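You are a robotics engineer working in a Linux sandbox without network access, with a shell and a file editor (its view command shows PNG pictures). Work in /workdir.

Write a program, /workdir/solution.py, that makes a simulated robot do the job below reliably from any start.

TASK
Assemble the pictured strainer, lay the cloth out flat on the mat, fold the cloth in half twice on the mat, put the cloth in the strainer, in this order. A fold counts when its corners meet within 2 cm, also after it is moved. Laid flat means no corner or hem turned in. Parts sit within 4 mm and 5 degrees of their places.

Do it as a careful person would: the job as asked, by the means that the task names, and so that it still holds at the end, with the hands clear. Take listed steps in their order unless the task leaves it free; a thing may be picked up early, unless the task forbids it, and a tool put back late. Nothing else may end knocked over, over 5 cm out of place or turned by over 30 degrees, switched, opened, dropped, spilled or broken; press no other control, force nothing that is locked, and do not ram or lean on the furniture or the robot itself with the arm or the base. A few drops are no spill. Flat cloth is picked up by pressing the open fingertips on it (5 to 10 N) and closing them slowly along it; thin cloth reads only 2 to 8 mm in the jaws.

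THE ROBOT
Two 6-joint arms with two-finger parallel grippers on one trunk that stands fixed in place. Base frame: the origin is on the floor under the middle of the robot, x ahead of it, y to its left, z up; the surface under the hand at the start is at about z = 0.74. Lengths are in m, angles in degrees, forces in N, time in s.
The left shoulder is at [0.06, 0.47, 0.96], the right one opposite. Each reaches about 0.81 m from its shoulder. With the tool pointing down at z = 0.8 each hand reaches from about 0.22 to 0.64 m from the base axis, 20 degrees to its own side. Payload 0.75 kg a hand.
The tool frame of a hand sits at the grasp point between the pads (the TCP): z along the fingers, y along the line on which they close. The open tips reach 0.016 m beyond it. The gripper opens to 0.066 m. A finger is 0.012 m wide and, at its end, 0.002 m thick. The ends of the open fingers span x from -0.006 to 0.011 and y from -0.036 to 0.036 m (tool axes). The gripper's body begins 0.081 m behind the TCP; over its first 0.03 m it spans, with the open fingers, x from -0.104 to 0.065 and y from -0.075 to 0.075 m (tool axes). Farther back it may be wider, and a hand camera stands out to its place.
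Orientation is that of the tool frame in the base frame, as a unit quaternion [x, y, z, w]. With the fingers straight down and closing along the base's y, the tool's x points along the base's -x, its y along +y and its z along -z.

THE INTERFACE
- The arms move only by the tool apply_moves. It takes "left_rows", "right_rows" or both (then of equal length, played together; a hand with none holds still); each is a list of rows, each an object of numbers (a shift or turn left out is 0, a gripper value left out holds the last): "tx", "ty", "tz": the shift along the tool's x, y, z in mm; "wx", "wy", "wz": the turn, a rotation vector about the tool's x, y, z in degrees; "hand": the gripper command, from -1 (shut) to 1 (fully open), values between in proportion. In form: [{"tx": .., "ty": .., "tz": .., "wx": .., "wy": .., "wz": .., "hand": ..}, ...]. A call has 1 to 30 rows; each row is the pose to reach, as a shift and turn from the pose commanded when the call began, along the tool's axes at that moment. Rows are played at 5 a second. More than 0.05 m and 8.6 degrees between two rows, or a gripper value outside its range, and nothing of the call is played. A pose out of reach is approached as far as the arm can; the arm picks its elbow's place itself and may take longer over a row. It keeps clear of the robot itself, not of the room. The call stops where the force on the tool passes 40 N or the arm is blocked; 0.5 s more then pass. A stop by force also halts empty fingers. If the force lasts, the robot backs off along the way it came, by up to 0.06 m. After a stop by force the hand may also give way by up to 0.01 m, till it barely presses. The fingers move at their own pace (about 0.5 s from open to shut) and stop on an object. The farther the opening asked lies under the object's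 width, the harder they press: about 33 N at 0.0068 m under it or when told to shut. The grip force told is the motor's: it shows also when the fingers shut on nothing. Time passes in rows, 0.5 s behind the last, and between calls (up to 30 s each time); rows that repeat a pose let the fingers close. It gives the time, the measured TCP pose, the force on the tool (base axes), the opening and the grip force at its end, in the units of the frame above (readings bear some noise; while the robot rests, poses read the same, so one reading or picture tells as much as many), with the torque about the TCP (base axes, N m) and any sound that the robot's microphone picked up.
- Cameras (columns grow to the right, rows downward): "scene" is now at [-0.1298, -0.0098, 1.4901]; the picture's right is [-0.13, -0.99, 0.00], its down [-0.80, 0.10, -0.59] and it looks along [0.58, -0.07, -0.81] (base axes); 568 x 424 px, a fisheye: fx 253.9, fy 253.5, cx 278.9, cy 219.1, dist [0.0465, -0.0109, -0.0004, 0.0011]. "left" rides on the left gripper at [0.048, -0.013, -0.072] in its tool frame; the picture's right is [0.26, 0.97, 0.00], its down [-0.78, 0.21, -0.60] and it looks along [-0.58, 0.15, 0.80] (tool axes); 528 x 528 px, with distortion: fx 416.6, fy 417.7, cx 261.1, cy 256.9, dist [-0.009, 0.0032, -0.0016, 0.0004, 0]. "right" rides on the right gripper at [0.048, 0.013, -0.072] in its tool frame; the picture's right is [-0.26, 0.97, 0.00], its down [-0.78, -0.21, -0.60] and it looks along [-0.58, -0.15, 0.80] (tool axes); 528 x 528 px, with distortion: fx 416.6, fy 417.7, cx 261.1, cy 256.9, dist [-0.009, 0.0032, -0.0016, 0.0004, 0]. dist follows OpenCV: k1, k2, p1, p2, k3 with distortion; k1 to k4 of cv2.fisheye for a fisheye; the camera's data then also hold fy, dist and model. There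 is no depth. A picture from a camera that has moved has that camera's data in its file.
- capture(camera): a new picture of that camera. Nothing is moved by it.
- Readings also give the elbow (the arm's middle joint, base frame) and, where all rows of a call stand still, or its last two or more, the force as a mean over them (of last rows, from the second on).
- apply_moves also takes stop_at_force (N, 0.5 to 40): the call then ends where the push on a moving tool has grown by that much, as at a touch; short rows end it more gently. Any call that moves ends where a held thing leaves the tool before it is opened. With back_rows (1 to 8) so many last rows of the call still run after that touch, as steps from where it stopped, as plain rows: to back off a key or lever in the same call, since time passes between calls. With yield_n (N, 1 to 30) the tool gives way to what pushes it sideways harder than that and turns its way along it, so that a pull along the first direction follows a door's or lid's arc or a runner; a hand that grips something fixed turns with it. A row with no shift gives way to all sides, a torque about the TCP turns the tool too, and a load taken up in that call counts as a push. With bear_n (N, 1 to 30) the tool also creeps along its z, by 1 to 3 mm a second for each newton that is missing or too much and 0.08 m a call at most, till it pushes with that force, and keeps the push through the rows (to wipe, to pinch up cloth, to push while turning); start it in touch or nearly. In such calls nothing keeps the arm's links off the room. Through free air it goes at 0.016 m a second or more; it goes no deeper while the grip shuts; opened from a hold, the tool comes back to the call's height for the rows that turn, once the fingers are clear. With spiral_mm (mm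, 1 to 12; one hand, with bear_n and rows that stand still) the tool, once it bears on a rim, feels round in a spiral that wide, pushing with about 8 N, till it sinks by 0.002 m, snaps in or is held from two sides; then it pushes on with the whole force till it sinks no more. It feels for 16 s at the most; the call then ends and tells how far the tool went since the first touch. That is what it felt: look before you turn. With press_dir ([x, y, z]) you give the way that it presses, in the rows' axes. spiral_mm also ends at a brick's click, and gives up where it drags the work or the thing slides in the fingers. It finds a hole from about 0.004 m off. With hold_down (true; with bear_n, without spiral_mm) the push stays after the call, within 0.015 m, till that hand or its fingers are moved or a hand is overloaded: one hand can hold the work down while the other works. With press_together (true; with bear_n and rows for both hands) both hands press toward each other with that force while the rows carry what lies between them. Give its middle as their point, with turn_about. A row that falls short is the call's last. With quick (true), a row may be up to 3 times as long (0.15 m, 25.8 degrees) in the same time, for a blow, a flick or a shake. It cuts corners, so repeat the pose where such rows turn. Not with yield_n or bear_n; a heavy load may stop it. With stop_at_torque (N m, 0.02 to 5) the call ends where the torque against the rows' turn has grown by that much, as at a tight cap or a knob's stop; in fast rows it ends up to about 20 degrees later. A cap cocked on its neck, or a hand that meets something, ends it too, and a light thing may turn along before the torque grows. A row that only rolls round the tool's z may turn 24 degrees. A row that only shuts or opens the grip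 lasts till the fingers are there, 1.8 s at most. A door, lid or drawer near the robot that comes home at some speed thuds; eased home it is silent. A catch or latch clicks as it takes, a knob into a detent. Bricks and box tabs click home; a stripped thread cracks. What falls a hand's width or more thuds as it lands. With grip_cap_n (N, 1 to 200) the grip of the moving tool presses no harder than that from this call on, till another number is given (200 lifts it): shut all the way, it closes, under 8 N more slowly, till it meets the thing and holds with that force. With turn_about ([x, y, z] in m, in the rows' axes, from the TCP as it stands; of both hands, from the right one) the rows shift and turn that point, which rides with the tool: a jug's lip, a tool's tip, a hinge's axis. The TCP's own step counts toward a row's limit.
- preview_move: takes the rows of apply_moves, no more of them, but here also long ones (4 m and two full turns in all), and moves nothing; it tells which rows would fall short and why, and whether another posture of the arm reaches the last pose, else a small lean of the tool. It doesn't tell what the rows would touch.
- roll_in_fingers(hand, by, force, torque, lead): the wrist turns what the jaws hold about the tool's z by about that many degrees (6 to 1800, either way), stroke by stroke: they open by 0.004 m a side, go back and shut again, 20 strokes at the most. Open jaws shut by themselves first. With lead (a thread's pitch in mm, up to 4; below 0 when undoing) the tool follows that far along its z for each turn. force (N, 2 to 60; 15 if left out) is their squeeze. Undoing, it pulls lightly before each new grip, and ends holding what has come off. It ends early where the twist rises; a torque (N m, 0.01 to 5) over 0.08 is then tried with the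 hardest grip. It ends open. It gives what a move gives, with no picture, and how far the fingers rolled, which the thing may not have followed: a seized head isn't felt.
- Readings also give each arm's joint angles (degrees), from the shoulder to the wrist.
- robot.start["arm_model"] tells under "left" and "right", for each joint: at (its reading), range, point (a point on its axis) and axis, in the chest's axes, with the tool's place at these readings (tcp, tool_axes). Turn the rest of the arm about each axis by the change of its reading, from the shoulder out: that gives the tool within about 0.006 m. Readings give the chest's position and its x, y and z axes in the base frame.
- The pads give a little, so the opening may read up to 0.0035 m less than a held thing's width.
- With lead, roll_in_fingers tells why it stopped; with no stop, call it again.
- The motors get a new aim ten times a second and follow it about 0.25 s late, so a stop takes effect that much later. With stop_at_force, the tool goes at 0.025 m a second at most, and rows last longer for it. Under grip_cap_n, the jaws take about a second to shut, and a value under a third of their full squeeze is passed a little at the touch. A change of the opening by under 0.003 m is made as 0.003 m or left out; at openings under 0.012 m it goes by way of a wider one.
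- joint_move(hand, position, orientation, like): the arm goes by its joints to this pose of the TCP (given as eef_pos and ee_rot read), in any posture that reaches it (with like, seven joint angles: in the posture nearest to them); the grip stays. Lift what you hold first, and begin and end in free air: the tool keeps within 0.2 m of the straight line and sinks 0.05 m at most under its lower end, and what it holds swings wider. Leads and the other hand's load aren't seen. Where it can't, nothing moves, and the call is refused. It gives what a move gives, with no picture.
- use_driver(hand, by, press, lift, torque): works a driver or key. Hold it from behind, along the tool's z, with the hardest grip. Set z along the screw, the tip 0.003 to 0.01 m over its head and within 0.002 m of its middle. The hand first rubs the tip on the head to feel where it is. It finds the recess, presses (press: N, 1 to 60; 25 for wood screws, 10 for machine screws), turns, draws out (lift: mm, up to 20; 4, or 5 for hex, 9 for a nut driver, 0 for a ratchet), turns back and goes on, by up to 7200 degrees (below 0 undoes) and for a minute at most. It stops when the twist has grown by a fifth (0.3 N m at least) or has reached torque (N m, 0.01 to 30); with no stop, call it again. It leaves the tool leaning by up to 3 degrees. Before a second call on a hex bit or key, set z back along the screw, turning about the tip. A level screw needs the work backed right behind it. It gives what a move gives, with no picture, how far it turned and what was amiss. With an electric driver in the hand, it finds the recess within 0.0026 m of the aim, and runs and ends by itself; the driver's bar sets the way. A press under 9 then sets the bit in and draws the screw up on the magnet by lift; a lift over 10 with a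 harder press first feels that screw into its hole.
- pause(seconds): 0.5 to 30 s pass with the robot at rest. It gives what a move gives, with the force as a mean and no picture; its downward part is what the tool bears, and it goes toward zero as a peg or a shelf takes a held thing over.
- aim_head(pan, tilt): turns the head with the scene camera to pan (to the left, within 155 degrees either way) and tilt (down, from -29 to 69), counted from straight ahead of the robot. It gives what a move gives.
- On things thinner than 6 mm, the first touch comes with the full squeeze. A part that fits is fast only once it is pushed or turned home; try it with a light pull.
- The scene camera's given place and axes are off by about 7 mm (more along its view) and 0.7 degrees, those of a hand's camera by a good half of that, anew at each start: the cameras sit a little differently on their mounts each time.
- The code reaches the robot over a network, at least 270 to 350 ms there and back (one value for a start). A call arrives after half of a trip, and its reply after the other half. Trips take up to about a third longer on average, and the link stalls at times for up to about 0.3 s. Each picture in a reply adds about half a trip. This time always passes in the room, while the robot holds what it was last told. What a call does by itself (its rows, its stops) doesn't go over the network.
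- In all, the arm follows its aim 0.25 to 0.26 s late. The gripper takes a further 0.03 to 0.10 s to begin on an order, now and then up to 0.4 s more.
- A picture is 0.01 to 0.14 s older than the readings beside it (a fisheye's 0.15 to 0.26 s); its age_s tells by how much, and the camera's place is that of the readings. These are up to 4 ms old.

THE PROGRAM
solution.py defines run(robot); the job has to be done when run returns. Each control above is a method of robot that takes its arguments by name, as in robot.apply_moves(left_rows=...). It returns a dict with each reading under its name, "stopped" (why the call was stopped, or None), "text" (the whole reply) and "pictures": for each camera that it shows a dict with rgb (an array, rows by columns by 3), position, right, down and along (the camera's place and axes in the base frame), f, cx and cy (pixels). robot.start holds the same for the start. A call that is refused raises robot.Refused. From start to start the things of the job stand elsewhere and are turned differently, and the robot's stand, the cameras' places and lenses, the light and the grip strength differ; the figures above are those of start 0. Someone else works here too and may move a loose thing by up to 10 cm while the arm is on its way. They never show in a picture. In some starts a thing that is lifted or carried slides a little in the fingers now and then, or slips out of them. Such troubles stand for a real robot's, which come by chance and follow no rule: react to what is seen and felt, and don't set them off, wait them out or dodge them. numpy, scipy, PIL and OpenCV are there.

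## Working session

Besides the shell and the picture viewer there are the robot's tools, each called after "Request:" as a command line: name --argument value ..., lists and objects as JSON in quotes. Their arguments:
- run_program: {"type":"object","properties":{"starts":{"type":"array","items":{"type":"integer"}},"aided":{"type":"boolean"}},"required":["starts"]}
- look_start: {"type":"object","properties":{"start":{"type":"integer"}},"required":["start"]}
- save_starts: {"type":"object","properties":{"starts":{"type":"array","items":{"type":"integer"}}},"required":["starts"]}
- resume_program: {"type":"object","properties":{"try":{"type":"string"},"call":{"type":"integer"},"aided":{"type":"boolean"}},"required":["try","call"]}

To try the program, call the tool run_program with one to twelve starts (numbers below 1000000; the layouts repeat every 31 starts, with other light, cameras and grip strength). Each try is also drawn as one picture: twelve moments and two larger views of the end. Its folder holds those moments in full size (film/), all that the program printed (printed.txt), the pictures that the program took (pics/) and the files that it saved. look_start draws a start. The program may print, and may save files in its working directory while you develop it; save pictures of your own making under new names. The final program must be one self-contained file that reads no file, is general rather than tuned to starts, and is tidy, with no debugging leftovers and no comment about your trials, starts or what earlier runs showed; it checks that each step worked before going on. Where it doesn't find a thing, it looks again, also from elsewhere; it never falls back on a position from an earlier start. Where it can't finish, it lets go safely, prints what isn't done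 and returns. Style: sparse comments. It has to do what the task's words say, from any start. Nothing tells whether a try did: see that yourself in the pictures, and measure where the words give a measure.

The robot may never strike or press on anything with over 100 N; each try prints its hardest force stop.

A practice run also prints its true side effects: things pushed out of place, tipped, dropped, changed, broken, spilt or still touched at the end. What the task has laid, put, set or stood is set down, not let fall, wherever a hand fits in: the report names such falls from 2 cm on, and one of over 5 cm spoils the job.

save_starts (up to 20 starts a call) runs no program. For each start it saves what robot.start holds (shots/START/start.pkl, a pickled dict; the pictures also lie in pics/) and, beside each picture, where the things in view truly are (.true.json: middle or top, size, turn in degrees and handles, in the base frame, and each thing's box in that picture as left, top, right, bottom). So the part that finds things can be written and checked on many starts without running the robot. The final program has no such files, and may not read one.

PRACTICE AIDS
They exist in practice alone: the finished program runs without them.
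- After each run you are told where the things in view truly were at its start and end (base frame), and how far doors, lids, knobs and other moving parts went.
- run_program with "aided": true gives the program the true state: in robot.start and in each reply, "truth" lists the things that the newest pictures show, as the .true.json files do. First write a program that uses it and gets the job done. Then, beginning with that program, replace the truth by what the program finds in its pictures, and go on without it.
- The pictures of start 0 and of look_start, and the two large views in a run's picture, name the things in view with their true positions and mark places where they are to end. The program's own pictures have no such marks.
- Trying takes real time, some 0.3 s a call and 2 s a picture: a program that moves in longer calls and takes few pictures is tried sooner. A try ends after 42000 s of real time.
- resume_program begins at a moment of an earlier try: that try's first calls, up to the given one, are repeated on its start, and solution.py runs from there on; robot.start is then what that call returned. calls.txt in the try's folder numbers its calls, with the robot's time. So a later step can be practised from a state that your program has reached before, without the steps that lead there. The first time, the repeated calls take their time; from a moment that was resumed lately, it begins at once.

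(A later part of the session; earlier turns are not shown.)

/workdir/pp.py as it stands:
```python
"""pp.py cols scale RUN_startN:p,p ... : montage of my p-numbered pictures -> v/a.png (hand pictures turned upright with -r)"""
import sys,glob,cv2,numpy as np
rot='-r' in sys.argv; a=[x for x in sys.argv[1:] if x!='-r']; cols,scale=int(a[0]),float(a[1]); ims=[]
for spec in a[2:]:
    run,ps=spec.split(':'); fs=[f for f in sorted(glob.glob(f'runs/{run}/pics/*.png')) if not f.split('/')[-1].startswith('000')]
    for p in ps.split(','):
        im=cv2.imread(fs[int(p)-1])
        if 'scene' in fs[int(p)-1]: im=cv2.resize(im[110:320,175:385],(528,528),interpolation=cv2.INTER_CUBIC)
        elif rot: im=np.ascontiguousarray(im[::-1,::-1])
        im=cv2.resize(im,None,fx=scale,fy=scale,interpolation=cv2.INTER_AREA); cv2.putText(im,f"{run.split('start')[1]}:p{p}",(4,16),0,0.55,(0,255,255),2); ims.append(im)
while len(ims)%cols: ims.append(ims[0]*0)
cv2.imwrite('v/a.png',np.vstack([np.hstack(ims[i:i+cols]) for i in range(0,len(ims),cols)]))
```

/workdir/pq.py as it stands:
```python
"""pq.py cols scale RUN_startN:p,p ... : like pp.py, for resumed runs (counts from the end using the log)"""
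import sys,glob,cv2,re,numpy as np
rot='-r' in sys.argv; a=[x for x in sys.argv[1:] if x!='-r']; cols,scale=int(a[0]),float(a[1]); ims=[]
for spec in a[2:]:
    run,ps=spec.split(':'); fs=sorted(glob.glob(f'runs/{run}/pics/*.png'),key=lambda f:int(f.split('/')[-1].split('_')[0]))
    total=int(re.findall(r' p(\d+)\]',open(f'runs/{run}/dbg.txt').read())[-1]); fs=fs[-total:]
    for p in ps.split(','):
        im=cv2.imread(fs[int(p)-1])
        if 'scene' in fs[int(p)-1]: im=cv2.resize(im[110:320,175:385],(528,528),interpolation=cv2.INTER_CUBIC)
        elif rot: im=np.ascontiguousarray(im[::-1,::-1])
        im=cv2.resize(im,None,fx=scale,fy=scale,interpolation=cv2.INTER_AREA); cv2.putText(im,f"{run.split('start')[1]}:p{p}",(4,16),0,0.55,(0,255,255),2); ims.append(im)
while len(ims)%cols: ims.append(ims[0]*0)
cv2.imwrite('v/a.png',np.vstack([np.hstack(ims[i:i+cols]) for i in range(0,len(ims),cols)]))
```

```bash
cd /workdir && cat src/40_parts.py; sed -n '/^\[9[0-9] /,/^\[141 /p' runs/074_start260/dbg.txt | cut -c1-200 | head -80
```

```text
# ---------------------------------------------------------------- the parts of the strainer

def mirrored(*boxes):
    """The boxes and their mirror images in y."""
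    return list(boxes) + [[(a[0], -b[1], a[2]), (b[0], -a[1], b[2])] for a, b in boxes]


def frame(outer, inner, low, high):
    return mirrored([(-outer, inner, low), (outer, outer, high)]) + [
        [(inner, -outer, low), (outer, outer, high)], [(-outer, -outer, low), (-inner, outer, high)]]


def off_notches(p):
    return (np.abs(p[:, :2]).min(1) < 100) & ((np.abs(p[:, 0]) > 100) | (np.abs(wrap(p[:, 0], 75)) > 13))


def lit_blue(view):
    return blueness(view) + view.light


def lit_wood(view):
    return 0.5 * np.maximum(woodiness(view), view.clipped) + view.light


# Each part's origin is in the middle of its underside. Rails and notches run along y.
DISH = Shape(frame(120, 113, 0, 50), blueness)
DISH_RIM = Shape([[(-120, -120, 47.5), (120, 120, 48)], [(-118, -118, 48), (118, 118, 50)]], lit_blue, off_notches)
RAIL = Shape([[(-8, -136, 8), (8, 136, 24)]] + mirrored([(-8, 122, 0), (8, 136, 8)], [(-8, 110, 24), (8, 136, 34)]), woodiness)
SIEVE = Shape(frame(108, 101, 0, 36), woodiness, lambda p: (np.abs(p[:, :2]).max(1) > 107) & ((p[:, 2] > 1) | off_notches(p)))
SIEVE_RIM = Shape(frame(108, 101, 35.5, 36), lit_wood, lambda p: (p[:, 2] > 35.9) & (np.abs(p[:, :2]).max(1) < 102))
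RAIL_SEATS = [pose([x, 0, 0.034]) for x in (-0.075, 0, 0.075)]
SIEVE_SEAT = pose([0, 0, 0.051])
MESH_HEIGHT = 0.011
BAR = np.array([0, 0, 0.016])
LEANING = np.r_[0.01, 0.01, 0.002, np.radians([1, 8, 3])]
ASKEW = np.r_[0.01, 0.01, 0.01, np.radians([8, 8, 4])]


def dish_in(views, centre, half_x, half_y):
    plan = Plan(at(centre, TABLE + 0.04), half_x, half_y, 0.004)
    image = cv2.morphologyEx(hull(plan, views, blueness), cv2.MORPH_CLOSE, disc(5))
    bands = [(1, 0, 116, 0, 116), (-0.4, 128, 148, 0, 116), (-0.4, 0, 116, 128, 148)]
    return best_pose(plan, *search(plan, image, bands, range(-42, 45, 3)))


def find_dish(rig, rails):
    """The dish's pose, and a picture from above it. The rails are those seated on it."""
    for tilt in (45, 52):
        rig.take(rig.robot.aim_head(pan=0, tilt=tilt))
        T, score = dish_in([rig.look()], [0.48, -0.2], 0.26, 0.5)
        if score > 0.3:
            views = rig.look_at(rig.right, at(T[:3, 3], 0.79), 0, -18, 0.37, -0.2)
            guesses = [shifted(T, [dx, 0, 0]) for dx in ((0, -0.03, 0.03, -0.06, 0.06) if rails else (0,))]
            T, agree = max((fit([DISH_RIM], views, S, ON_TABLE, (0.02, 0.01, 0.004, 0.002), [(RAIL, S @ seat) for seat in rails])
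                            for S in guesses), key=lambda found: found[1])
            dbg('dish', score, agree, T[:3, 3], heading(T[:, 0]), truth('stoneware dish'))  # DBG
            if agree > 0.4:
                return T, views
            rig.park(rig.right)
    raise Failed('the dish was not found')


def rolled(rail, degrees):
    return rail @ pose(BAR, turn([0, np.radians(degrees), 0])) @ pose(-BAR)


def grounded(rail):
    return shifted(rail, UP * (TABLE - apply(rail, RAIL.points)[:, 2].min()))


def on_its_feet(rail):
    return rail[2, 2] > 0.98 and rail[2, 3] < TABLE + 0.003


def fit_rail(views, guesses, reaches, others):
    """The best fit to the guesses, which are poses with their spreads."""
    best = None, -1
    for T, spread in guesses:
        best = max(best, fit([RAIL], views, T, spread, reaches, others), key=lambda found: found[1])
        dbg('  guess', np.round(T[:3, 2], 2), best[1]) if DBG['draw'] else None  # DBG
        if best[1] > 0.85:
            break
    return best


def rail_guesses(views, plan, alike, allowed, least):
    """Poses at which a long wooden bar shows at the plan's height, with their scores, the likeliest first."""
    image = hull(plan, views, woodiness, alike)
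    dbg_image(f'rails{plan.z:.3f}', np.uint8(image * 255))  # DBG
    bands = [(1, 0, 5, 0, 132), (-0.5, 14, 20, 0, 132), (-0.2, 0, 6, 142, 156)]
    score, angle = search(plan, image, bands, np.arange(-90, 90, 1.5))
    score[~allowed | (plan.points[..., 0] < 0.25)] = 0
    while score.max() > least:
        T, value = best_pose(plan, score, angle, plan.z - 0.018)
        score[np.all(np.abs(apply(inverse(T), plan.points)[..., :2]) < [0.014, 0.2], -1)] = 0
        yield T, value


def square_distance(T, points):
    return np.abs(apply(inverse(T), points)[..., :2]).max(-1)


def rails_on_table(views, dish, mat, count, others):
    plan = Plan([0.58, dish[1, 3], TABLE + 0.018], 0.42, 0.42, 0.002)
    rails = []
    bars = rail_guesses(views, plan, [(MAT, mat)], square_distance(dish, plan.points) > 0.125, 0.45)
    for T, score in itertools.islice(bars, count + 3):
        rolls = (0, 90, -90, 30, -30, 55, -55, 180) if score > 0.75 else (0,)
        guesses = [(grounded(rolled(T, roll)), LEANING if roll % 90 else ON_TABLE) for roll in rolls]
        T, agree = fit_rail(views, guesses, (0.008, 0.004, 0.002), others + [(RAIL, S) for S in rails])
        dbg('rail', score, agree, apply(T, BAR), heading(T[:, 1]) - 90, T[:3, 2])  # DBG
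        if agree > 0.3 and square_distance(dish, apply(T, RAIL.points)).min() > 0.112:
            rails.append(T)
        if len(rails) == count:
            break
    return rails


def rail_on_dish(views, dish, mat, others):
    """A rail that has fallen on the dish, or None."""
    best = 0.85, None
    for height in (0.046, 0.058, 0.034, 0.022):
        plan = Plan(dish[:3, 3] + UP * (height + 0.018), 0.3, 0.3, 0.002)
        bars = rail_guesses(views, plan, [(MAT, mat)] + others[1:], square_distance(dish, plan.points) < 0.19, 0.25)
        for T, score in itertools.islice(bars, 2):
            guesses = [(rolled(T, roll), ASKEW) for roll in (0, 90, -90)]
            T, agree = fit_rail(views, guesses, (0.016, 0.012, 0.008, 0.004, 0.002), others)
            dbg('fallen', height, score, agree, T[:3, 3], heading(T[:, 0]), T[:3, 2])  # DBG
            if square_distance(dish, apply(T, BAR)) < 0.16 and apply(T, BAR)[0] > 0.26:
                best = max(best, (score + agree, T), key=lambda found: found[0])
    return best[1]


def smoothness(view):
    wood = woodiness(view) * ~view.hidden
    grain = np.log(blur(cv2.cornerMinEigenVal(view.light, 5), 1) + 1e-9)
    return wood * ramp(grain - np.average(grain, weights=wood + 1e-9), -0.4, -1.6)


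def rail_on_mat(views, mat):
    """A rail that has fallen on the mat, or None. It has the mat's colour, but not its grain."""
    def contrast(T):
        outlines = [(view, *RAIL.outline(view, T)[1:]) for view in views]
        steps = [view.sample(view.light, pixels + normals) - view.sample(view.light, pixels - normals) for view, pixels, normals in outlines]
        return np.minimum(np.abs(np.concatenate(steps)), 0.12).mean()

    plan = Plan(mat[:3, 3] + UP * 0.02, 0.18, 0.18, 0.002)
    bands = [(1, 0, 5, 0, 100), (-1, 18, 26, 0, 100)]
    T, score = best_pose(plan, *search(plan, hull(plan, views, smoothness), bands, np.arange(-90, 90)))
    dbg_image('onmat', np.uint8(hull(plan, views, smoothness) * 255)); dbg('on mat', score, T[:3, 3], heading(T[:, 0]))  # DBG
    if score < 0.45:
        return None
    rails = [shifted(grounded(rolled(T, roll)), UP * (MAT_TOP - TABLE)) for roll in (0, 90, -90)]
    for step in 2 * [np.r_[T[:3, 0] * 0.001, 0, 0, 0], np.r_[0, 0, 0, UP * 0.004], np.r_[T[:3, 1] * 0.002, 0, 0, 0]]:
        rails = [max((nudged(rail, k * step) for k in range(-8, 9)), key=contrast) for rail in rails]
    dbg('rolls', [(contrast(rail), apply(rail, BAR), heading(rail[:, 1])) for rail in rails])  # DBG
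    return max(rails, key=contrast)


def find_sieve(views, centre, z, half=0.3):
    """The sieve's pose, up to a quarter turn, where it stands at height z."""
    plan = Plan(at(centre, z + 0.036), half, half, 0.002)
    light, wood, seen = plan.map(views[0], views[0].light, np.maximum(woodiness(views[0]), views[0].clipped))
    ridge = ramp(light - cv2.morphologyEx(light, cv2.MORPH_ERODE, disc(4)), 0.1, 0.5) * wood * seen
    bands = [(0.5, 101, 108, 0, 104), (0.5, 0, 104, 101, 108), (-0.5, 0, 85, 0, 85)]
    T, score = best_pose(plan, *search(plan, ridge, bands, np.arange(-45, 45, 1.5)), z)
    T, agree = fit([SIEVE_RIM], views, T, ON_TABLE, (0.006, 0.003, 0.002))
    dbg_image('sieve', np.uint8(ridge * 255))  # DBG
    dbg('sieve', score, agree, T[:3, 3], heading(T[:, 0]), truth('strainer'))  # DBG
    return T if score > 0.3 and agree > 0.5 else None


def notch_contrast(views, sieve):
    """How much darker or less wooden the notches' places are than the wall beside them, on the walls at +y and -y."""
    values = [0.0]
    for view, side in itertools.product(views, (1, -1)):
        if side * apply(inverse(sieve), view.eye)[1] < 0.16:
            continue
        for x in (-75, 0, 75):
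            spots = [[[x + dx + fine, 108 * side, z] for fine in (-3, 0, 3) for z in (2.5, 4, 5.5)] for dx in (0, -17, 17)]
            pixels = view.project(apply(sieve, np.array(spots) / 1000))
            if view.sample(~view.hidden, pixels).min() > 0.99:
                notch, before, after = view.sample(view.light + 2 * view.red, pixels).mean(1)
                values.append(min(before, after) - notch)
    return np.median(values[1:] or values)
[90 162s p26] eased -0.001 1 [-0.1  0.5  0.4  0.3 -0.3 -0. ]
[97 170s p28] side dish 2 0.6685 [ 0.  -0.3  0.  -0.  -0.   0.1]
[97 170s p28] inspect 1.0 [ 0.1  0.7 -0.6  0.  -2.5  0. ] 0.0018
[100 176s p29] rail again 1.0 [ 0.9  2.1 -0.   0.   0.   0. ]
[100 176s p29] grasp [ 0.6143 -0.2618  0.7635] [-0.0029  0.1045 -0.9945] 0.028
[105 182s p29] at grasp [-0.7 -0.5 -1.4 -0.   0.3  0.1] 0.028 0.028
[106 184s p29] gripped 0.015 [-1.3 -0.5 -1.6 -0.1  0.4  0.2]
[108 188s p29] STOPPED stopped in row 8 (right hand): the held thing left the tool; the commanded pose is now the measured one
[108 188s p29] GAVE UP 0.0
[117 201s p31] dish 0.92784315 0.8947 [ 0.4033 -0.2767  0.74  ] 0.2235 [{'name': 'stoneware dish', 'centre': [0.398, -0.275, 0.765], 'size': [0.24, 0.24, 0.05], 'yaw': -90.0, 'tilt': 0, 'foot_top_z': 
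[121 211s p33] rail 0.99970686 0.8571 [ 0.6553 -0.2794  0.756 ] -0.8507 [-0. -0.  1.]
[121 211s p33] rail 0.7505897 0.1818 [ 0.4886 -0.5868  0.7575] -88.2018 [0.0366 0.5019 0.8641]
[121 211s p33] rail 0.7345075 0.0784 [ 0.2551 -0.3431  0.756 ] -1.9922 [ 0. -0.  1.]
[121 211s p33] rail 0.7165761 0.0125 [ 0.7196 -0.5781  0.756 ] -89.7937 [ 0. -0.  1.]
[121 211s p33] rail 0.56442857 0.0526 [0.9162 0.0049 0.756 ] -29.3951 [0. 0. 1.]
[125 221s p35] on mat 0.6508449 [0.3845 0.2248 0.74  ] -90.0
[125 221s p35] rolls [(np.float32(0.103944875), array([0.3545, 0.2258, 0.76  ]), np.float64(2.0626480624709673)), (np.float32(0.0907442), array([0.357 , 0.2368, 0.752 ]), np.float64(1.6042818263663088
[125 221s p35] true rails [([0.322, -0.274, 0.791], -90.0), ([0.485, -0.27, 0.803], -89.0), ([0.651, -0.279, 0.757], -91.0)]
[126 226s p35] TROUBLE Traceback (most recent call last):
  File "solution.py", line 1193, in persist
    if step(*arguments):
       ~~~~^^^^^^^^^^^^
  File "solution.py", line 1413, in set_rail
    held = self.take_rail(self.loose.pop(0))
  File "solution.py", line 1386, in take_rail
    rig.go({arm: backed(self.rail_grasp(rail, obstacles)[0], 0.09)})
                        ~~~~~~~~~~~~~~~^^^^^^^^^^^^^^^^^
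  File "solution.py", line 1308, in rail_grasp
    raise Failed('a rail lies out of reach')
<run_path>.Failed: a rail lies out of reach

[131 235s p37] dish 0.9270535 0.8947 [ 0.4033 -0.2767  0.74  ] 0.2182 [{'name': 'stoneware dish', 'centre': [0.398, -0.275, 0.765], 'size': [0.24, 0.24, 0.05], 'yaw': -90.0, 'tilt': 0, 'foot_top_z': [
[135 245s p39] rail 0.99952865 0.8476 [ 0.6558 -0.2794  0.756 ] -0.9229 [-0. -0.  1.]
[135 245s p39] rail 0.7468346 0.0556 [ 0.4967 -0.5775  0.756 ] -90.074 [0. 0. 1.]
[135 245s p39] rail 0.7438868 0.1 [ 0.2528 -0.3591  0.756 ] -2.97 [ 0. -0.  1.]
[135 245s p39] rail 0.69363636 0.0253 [ 0.7179 -0.578   0.756 ] -90.1744 [ 0. -0.  1.]
[135 245s p39] rail 0.5791529 0.0789 [0.917  0.0041 0.756 ] -29.7884 [0. 0. 1.]
[139 254s p41] on mat 0.7063798 [0.3845 0.2248 0.74  ] -90.0
[139 254s p41] rolls [(np.float32(0.089980714), array([0.3565, 0.2308, 0.76  ]), np.float64(3.5479388782282413e-15)), (np.float32(0.08679374), array([0.3571, 0.2388, 0.752 ]), np.float64(2.06264806247
[139 254s p41] true rails [([0.322, -0.274, 0.791], -90.0), ([0.485, -0.27, 0.803], -89.0), ([0.651, -0.279, 0.757], -91.0)]
[140 259s p41] TROUBLE Traceback (most recent call last):
  File "solution.py", line 1193, in persist
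    if step(*arguments):
       ~~~~^^^^^^^^^^^^
  File "solution.py", line 1413, in set_rail
    held = self.take_rail(self.loose.pop(0))
  File "solution.py", line 1386, in take_rail
    rig.go({arm: backed(self.rail_grasp(rail, obstacles)[0], 0.09)})
                        ~~~~~~~~~~~~~~~^^^^^^^^^^^^^^^^^
  File "solution.py", line 1308, in rail_grasp
    raise Failed('a rail lies out of reach')
<run_path>.Failed: a rail lies out of reach

[145 268s p43] dish 0.92847496 0.8718 [ 0.403  -0.2767  0.74  ] 0.2295 [{'name': 'stoneware dish', 'centre': [0.398, -0.275, 0.765], 'size': [0.24, 0.24, 0.05], 'yaw': -90.0, 'tilt': 0, 'foot_top_z': 
[149 278s p45] rail 0.9994874 0.8704 [ 0.6553 -0.2793  0.756 ] -0.8436 [-0. -0.  1.]
[149 278s p45] rail 0.7492001 0.0 [ 0.498  -0.5887  0.756 ] -90.0 [0. 0. 1.]
[149 278s p45] rail 0.7261682 0.1053 [ 0.2555 -0.3354  0.756 ] -1.7423 [-0. -0.  1.]
[149 278s p45] rail 0.7201411 0.0127 [ 0.7234 -0.5782  0.756 ] -89.5948 [ 0. -0.  1.]
[149 278s p45] rail 0.5705736 0.0513 [0.9145 0.0045 0.756 ] -29.0934 [0. 0. 1.]
[153 287s p47] on mat 0.6909176 [0.3865 0.2248 0.74  ] -90.0
[153 287s p47] rolls [(np.float32(0.10374558), array([0.3565, 0.2258, 0.76  ]), np.float64(2.5210142985756256)), (np.float32(0.0894878), array([0.3652, 0.2388, 0.752 ]), np.float64(2.5210142985756256)
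[153 287s p47] true rails [([0.322, -0.274, 0.791], -90.0), ([0.485, -0.27, 0.803], -89.0), ([0.651, -0.279, 0.757], -91.0)]
[154 292s p47] TROUBLE Traceback (most recent call last):
  File "solution.py", line 1193, in persist
    if step(*arguments):
       ~~~~^^^^^^^^^^^^
  File "solution.py", line 1413, in set_rail
    held = self.take_rail(self.loose.pop(0))
  File "solution.py", line 1386, in take_rail
    rig.go({arm: backed(self.rail_grasp(rail, obstacles)[0], 0.09)})
                        ~~~~~~~~~~~~~~~^^^^^^^^^^^^^^^^^
  File "solution.py", line 1308, in rail_grasp
    raise Failed('a rail lies out of reach')
<run_path>.Failed: a rail lies out of reach

[159 301s p49] dish 0.9268124 0.8961 [ 0.4034 -0.2767  0.74  ] 0.2157 [{'name': 'stoneware dish', 'centre': [0.398, -0.275, 0.765], 'size': [0.24, 0.24, 0.05], 'yaw': -90.0, 'tilt': 0, 'foot_top_z': [
[163 311s p51] rail 0.9995685 0.8704 [ 0.6556 -0.2794  0.756 ] -0.8332 [-0. -0.  1.]
[163 311s p51] rail 0.7569645 0.1818 [ 0.4929 -0.5872  0.7576] -88.6184 [0.0487 0.5016 0.8637]
[163 311s p51] rail 0.74691373 0.1026 [ 0.2562 -0.3293  0.756 ] -1.5101 [ 0. -0.  1.]
[163 311s p51] rail 0.7211945 0.0125 [ 0.7186 -0.5781  0.756 ] -89.7322 [ 0. -0.  1.]
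```

```bash
cd /workdir && python3 pq.py 3 0.8 074_start260:31,32,33,34,35 && ls runs/074_start260/pics | head -5; grep -h "on mat" runs/0[5-7]*/dbg.txt | awk '{print $6, $7, $8, $9, $10, $11}' | sort -n | tail -40
```

```text
000_left.json
000_left.png
000_right.json
000_right.png
000_scene.json
-0.0035     
-0.0035     
-0.0035     
-0.0018     
-0.0018     
-0.0013     
-0.0013     
0.0003     
0.0007     
0.0012     
0.0012     
0.0014     
0.0017     
0.0025     
0.0032     
0.0032     
0.0033     
0.0034     
0.0035     
0.0053     
0.007     
0.0077     
0.0117     
0.012     
0.0159     
0.0174     
0.0177     
0.0191     
0.17259371 [0.5674 0.0969 0.74 ] -42.0
0.63998735 [0.3865 0.2248 0.74 ] -90.0
0.6508449 [0.3845 0.2248 0.74 ] -90.0
0.65301764 [0.3865 0.2248 0.74 ] -90.0
0.67222697 [0.3885 0.2248 0.74 ] -90.0
0.67337614 [0.3865 0.2248 0.74 ] -90.0
0.6761329 [0.3865 0.2248 0.74 ] -90.0
0.6837128 [0.3885 0.2248 0.74 ] -90.0
0.6909176 [0.3865 0.2248 0.74 ] -90.0
0.7063798 [0.3845 0.2248 0.74 ] -90.0
0.80732447 [0.3695 0.0015 0.74 ] -1.0
0.97215843 [ 0.3678 -0.0271 0.74 ]
```

View /workdir/v/a.png

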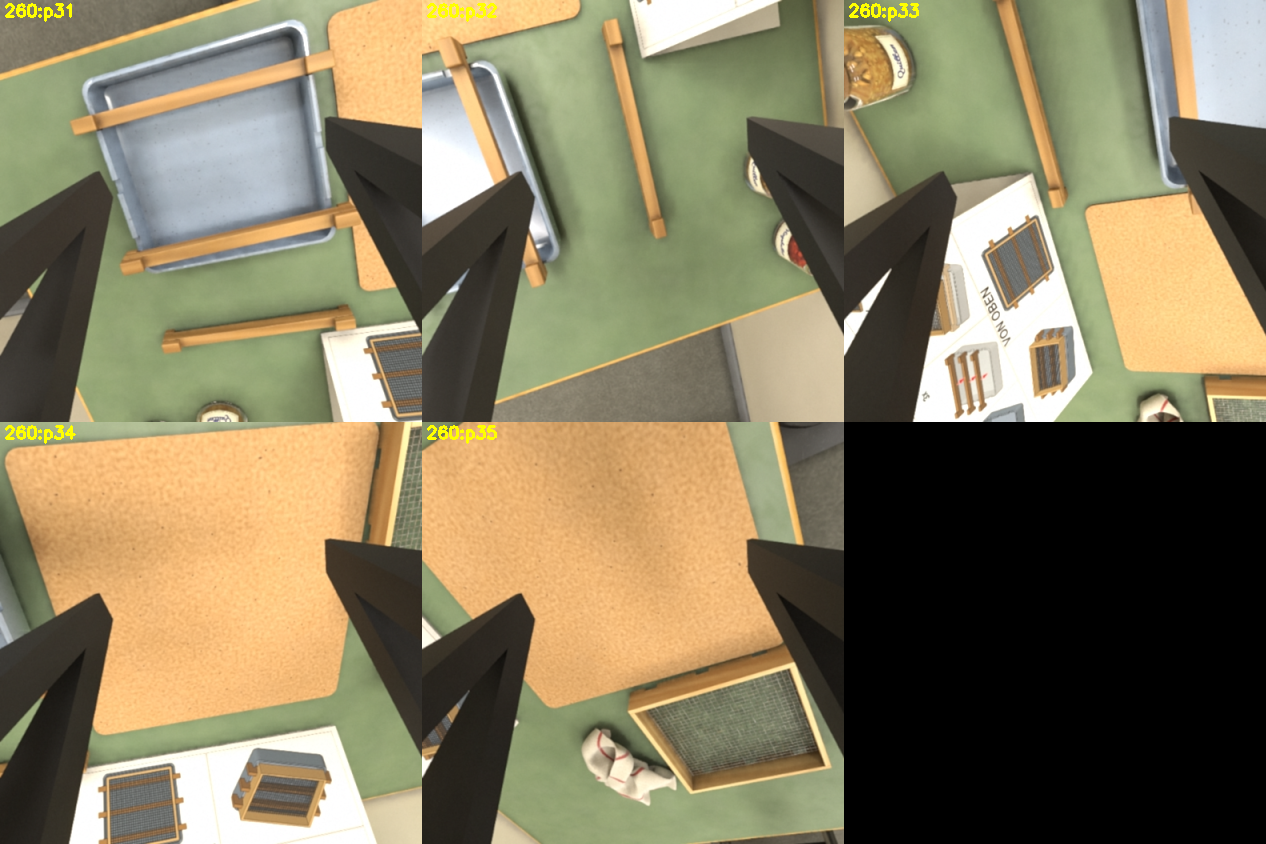

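```bash
cd /workdir && awk -F'[][ ]' '$2>=100 && $2<=300' runs/074_start261/dbg.txt | grep -v "^  \|^$" | cut -c1-190 | head -150
```

```text
[101 187s p31] side dish 2 0.9432 [-0.  -0.1  0.  -0.  -0.   0.1]
[101 187s p31] inspect 1.0 [ 1.3 -0.2 -0.5  0.1 -2.3 -0. ] 0.0017
[104 193s p32] rail again 0.8947 [ 0.2  0.8 -0.   0.  -0.  -0.1]
[104 193s p32] grasp [ 0.7301 -0.2939  0.7647] [ 0.5857  0.0492 -0.809 ] 0.0343
[107 197s p32] at grasp [-0.3  1.2  0.8  0.1  0.1  0. ] 0.0338 0.0343
[108 199s p32] gripped 0.0209 [ 0.4  1.1  0.1  0.1 -0.1  0.1]
[108 199s p32] stand 0.01 [ 0.5894  0.0024 -0.8078] [ 0.6578 -0.2912  0.7648]
[109 201s p32] STOPPED stopped in row 6 (right hand): the held thing left the tool; the commanded pose is now the measured one
[118 214s p34] dish 0.8983938 1.0 [ 0.4013 -0.2726  0.74  ] 0.298 [{'name': 'stoneware dish', 'centre': [0.398, -0.275, 0.765], 'size': [0.24, 0.24, 0.05], 'yaw': -90.0, 'tilt': 0, 'foot_top
[122 225s p36] rail 0.99359286 0.9821 [ 0.7273 -0.2945  0.756 ] 2.0029 [-0.  0.  1.]
[122 225s p36] rail 0.7453209 0.3544 [ 0.5334 -0.3308  0.756 ] -2.7353 [-0.  0.  1.]
[122 225s p36] true rails [([0.324, -0.275, 0.791], -90.0), ([0.53, -0.332, 0.748], -93.0), ([0.724, -0.298, 0.757], -88.0)]
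[125 236s p37] rail again 0.0 [ 8.6 -0.6 -0.  -0.  -0.  -0. ]
[131 246s p39] dish 0.8980566 0.9923 [ 0.4012 -0.2728  0.74  ] 0.2489 [{'name': 'stoneware dish', 'centre': [0.398, -0.275, 0.765], 'size': [0.24, 0.24, 0.05], 'yaw': -90.0, 'tilt': 0, 'foot
[135 257s p41] rail 0.9934931 0.9818 [ 0.7273 -0.2946  0.756 ] 2.045 [-0. -0.  1.]
[135 257s p41] rail 0.74428505 0.0909 [ 0.5068 -0.5781  0.756 ] -90.0012 [-0.  0.  1.]
[135 257s p41] rail 0.7329152 0.0488 [ 0.7598 -0.6004  0.756 ] -89.871 [0. 0. 1.]
[135 257s p41] rail 0.7312213 0.3 [ 0.5334 -0.331   0.756 ] -2.6894 [-0.  0.  1.]
[135 257s p41] rail 0.5405682 0.0909 [ 0.2547 -0.3559  0.756 ] -5.9318 [0. 0. 1.]
[139 266s p43] on mat 0.17259371 [0.5674 0.0969 0.74  ] -42.0
[144 278s p45] side dish 2 1.0 [ 0.6  0.5  0.  -0.  -0.   0.1]
[144 278s p45] fallen 0.046 0.5486133 0.3596 [ 0.253  -0.4241  0.7716] 0.0456 [ 0.3325 -0.2988  0.8945]
[144 278s p45] fallen 0.046 0.40247992 0.0682 [ 0.2775 -0.4541  0.7836] 25.7889 [ 0.0354 -0.0443  0.9984]
[144 278s p45] fallen 0.058 0.55082035 0.2299 [ 0.2599 -0.4375  0.7895] 0.4706 [ 0.363  -0.225   0.9042]
[144 278s p45] fallen 0.058 0.43053305 0.0611 [ 0.2761 -0.4708  0.8107] -121.3058 [ 0.8666  0.4984 -0.0265]
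[144 278s p45] fallen 0.034 0.55660003 0.3797 [ 0.2424 -0.4337  0.7431] 0.2508 [ 0.3521 -0.0661  0.9336]
[144 278s p45] fallen 0.034 0.31857818 0.1197 [ 0.2547 -0.4604  0.7872] 168.1788 [ 0.898   0.4255 -0.1122]
[144 278s p45] fallen 0.022 0.55321133 0.2625 [ 0.2394 -0.4342  0.7336] -0.3595 [ 0.3004 -0.2444  0.922 ]
[144 278s p45] true rails [([0.324, -0.275, 0.791], -90.0), ([0.53, -0.332, 0.748], -93.0), ([0.724, -0.298, 0.757], -88.0)]
[147 291s p46] rail again 0.8947 [-0.2  1.2 -0.   0.  -0.  -0.2]
[147 291s p46] grasp [ 0.7231 -0.2936  0.7641] [ 0.5296  0.0172 -0.848 ] 0.034
[152 297s p46] at grasp [-0.  -1.4  0.9 -0.1 -0.1  0.1] 0.0338 0.034
[153 298s p46] gripped 0.0205 [ 0.3 -1.3  0.1  0.   0.1  0. ]
[153 298s p46] stand 0.01 [ 0.5287  0.0003 -0.8488] [ 0.6481 -0.2935  0.7643]
[160 310s p48] side dish 2 0.8131 [-0.1  0.1  0.  -0.  -0.  -0. ]
[160 310s p48] held 0.8986 [-0.  -0.4 -0.5  0.3 -0.7  0.4]
[161 312s p48] eased 0.023 1 [-3.2  0.8 22.5  0.   0.1  0.4]
[162 313s p48] eased 0.0195 1 [ 0.5 -0.4 19.6 -0.1  0.2 -0.1]
[163 314s p48] eased 0.016 1 [ 2.3  0.6 17.1  0.1 -0.3 -0.1]
[164 315s p48] eased 0.013 1 [ 1.1 -0.  14.3  0.2 -0.4 -0.1]
[165 316s p48] eased 0.0105 1 [ 1.  -0.1 10.7  0.  -0.4  0.1]
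[166 317s p48] eased 0.0055 1 [-0.4 -0.8  6.2  0.1 -0.5  0.1]
[167 318s p48] eased 0.0012 1 [-0.6 -1.   2.2 -0.  -0.5  0.2]
[168 319s p48] eased -0.001 1 [-0.7 -0.9  0.7  0.  -0.5  0.2]
[175 327s p50] side dish 2 0.96 [-0.  -0.1  0.  -0.  -0.   0. ]
[175 327s p50] inspect 1.0 [ 0.3 -1.2 -0.5  0.3 -2.3  0.2] 0.0021
[180 337s p52] dish 0.8594377 1.0 [ 0.4017 -0.2726  0.74  ] 0.2811 [{'name': 'stoneware dish', 'centre': [0.398, -0.275, 0.765], 'size': [0.24, 0.24, 0.05], 'yaw': -90.0, 'tilt': 0, 'foot_to
[184 348s p54] rail 0.7665346 0.9608 [ 0.5338 -0.329   0.748 ] -2.6203 [-0.999   0.0457  0.    ]
[184 348s p54] true rails [([0.324, -0.275, 0.791], -90.0), ([0.53, -0.332, 0.748], -93.0), ([0.397, -0.276, 0.791], -90.0)]
[187 359s p55] rail again 0.931 [ 0.1  0.4 -0.   0.  -0.   0.1]
[187 359s p55] grasp [ 0.5281 -0.4595  0.7565] [-0.  0. -1.] 0.028
[192 367s p55] STOPPED stopped in row 1 (right hand): the force on the tool passed its limit at 43 N (the readings are from after the stop); the commanded pose is now the measured one
[192 367s p55] at grasp [ 5.3 -0.1 15.8  0.1 -1.4 -0.2] 0.0281 0.028
[193 368s p55] gripped 0.0 [ 4.5 -0.2 15.7  0.1 -1.2 -0.2]
[202 381s p57] dish 0.86263615 1.0 [ 0.401  -0.2726  0.74  ] 0.2834 [{'name': 'stoneware dish', 'centre': [0.398, -0.275, 0.765], 'size': [0.24, 0.24, 0.05], 'yaw': -90.0, 'tilt': 0, 'foot_t
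[206 391s p59] rail 0.9204538 0.9778 [ 0.5384 -0.3292  0.748 ] -2.7941 [-0.9988  0.0487  0.    ]
[206 391s p59] true rails [([0.324, -0.275, 0.791], -90.0), ([0.534, -0.332, 0.748], -93.0), ([0.397, -0.276, 0.791], -90.0)]
[209 403s p60] rail again 0.8276 [ 0.1  0.7 -0.   0.  -0.   0.1]
[209 403s p60] grasp [ 0.5324 -0.4593  0.7565] [-0.  0. -1.] 0.028
[214 410s p60] STOPPED stopped in row 3 (right hand): the force on the tool passed its limit at 40 N (the readings are from after the stop); the commanded pose is now the measured one
[222 422s p62] dish 0.8634374 1.0 [ 0.4016 -0.2724  0.74  ] 0.2706 [{'name': 'stoneware dish', 'centre': [0.398, -0.275, 0.765], 'size': [0.24, 0.24, 0.05], 'yaw': -90.0, 'tilt': 0, 'foot_to
[226 432s p64] rail 0.92104733 0.9674 [ 0.5385 -0.3292  0.748 ] -2.7522 [-0.9988  0.048   0.    ]
[226 432s p64] true rails [([0.324, -0.275, 0.791], -90.0), ([0.534, -0.332, 0.748], -93.0), ([0.397, -0.276, 0.791], -90.0)]
[229 444s p65] rail again 0.9375 [ 0.1  0.4 -0.   0.  -0.   0.1]
[229 444s p65] grasp [ 0.5324 -0.4597  0.7565] [-0.  0. -1.] 0.028
[234 451s p65] STOPPED stopped in row 1 (right hand): the force on the tool passed its limit at 43 N (the readings are from after the stop); the commanded pose is now the measured one
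[234 451s p65] at grasp [ 5.6 -0.1 15.9 -0.  -1.5 -0. ] 0.0281 0.028
[235 452s p65] gripped 0.0 [ 4.9 -0.2 16.  -0.1 -1.3 -0. ]
[244 466s p67] dish 0.8706123 1.0 [ 0.4015 -0.2726  0.74  ] 0.1895 [{'name': 'stoneware dish', 'centre': [0.398, -0.275, 0.765], 'size': [0.24, 0.24, 0.05], 'yaw': -90.0, 'tilt': 0, 'foot_to
[248 476s p69] rail 0.97209126 0.9406 [ 0.5425 -0.3288  0.748 ] -2.6846 [-0.9989  0.0468  0.    ]
[248 476s p69] true rails [([0.324, -0.275, 0.791], -90.0), ([0.538, -0.332, 0.748], -93.0), ([0.397, -0.276, 0.791], -90.0)]
[251 488s p70] rail again 0.8621 [ 0.1  0.8 -0.   0.  -0.   0. ]
[251 488s p70] grasp [ 0.5365 -0.4589  0.7565] [ 0. -0. -1.] 0.028
[256 495s p70] STOPPED stopped in row 1 (right hand): the force on the tool passed its limit at 42 N (the readings are from after the stop); the commanded pose is now the measured one
[256 495s p70] at grasp [ 4.8  0.3 15.7  0.3 -1.4 -0.3] 0.0281 0.028
[257 496s p70] gripped 0.0 [ 4.1  0.2 16.1  0.3 -1.2 -0.3]
[266 509s p72] dish 0.88033754 1.0 [ 0.4015 -0.2727  0.74  ] 0.191 [{'name': 'stoneware dish', 'centre': [0.398, -0.275, 0.765], 'size': [0.24, 0.24, 0.05], 'yaw': -90.0, 'tilt': 0, 'foot_to
[270 520s p74] rail 0.9714117 0.958 [ 0.5467 -0.3286  0.748 ] -2.8876 [-0.9987  0.0504 -0.    ]
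[270 520s p74] true rails [([0.324, -0.275, 0.791], -90.0), ([0.542, -0.332, 0.748], -93.0), ([0.397, -0.276, 0.791], -90.0)]
[273 531s p75] rail again 0.9545 [ 0.3  0.7 -0.   0.  -0.   0.2]
[273 531s p75] grasp [ 0.5495 -0.3289  0.7623] [-0.3349  0.1202 -0.9345] 0.0325
[277 537s p75] at grasp [-0.5 -1.1  0.7 -0.1  0.  -0.1] 0.0331 0.0325
[278 538s p75] gripped 0.0167 [-0.  -0.6  1.9  0.  -0.   0.1]
[281 545s p75] meeting 0.06 45 -90 90 0
[291 566s p75] at grasp [ 0.8 -0.  -1.  -0.  -0.2 -0.2] 0.0361 0.036
[292 567s p75] gripped 0.0152 [ 1.5  0.9 -1.2  0.1 -0.4 -0.2]
```

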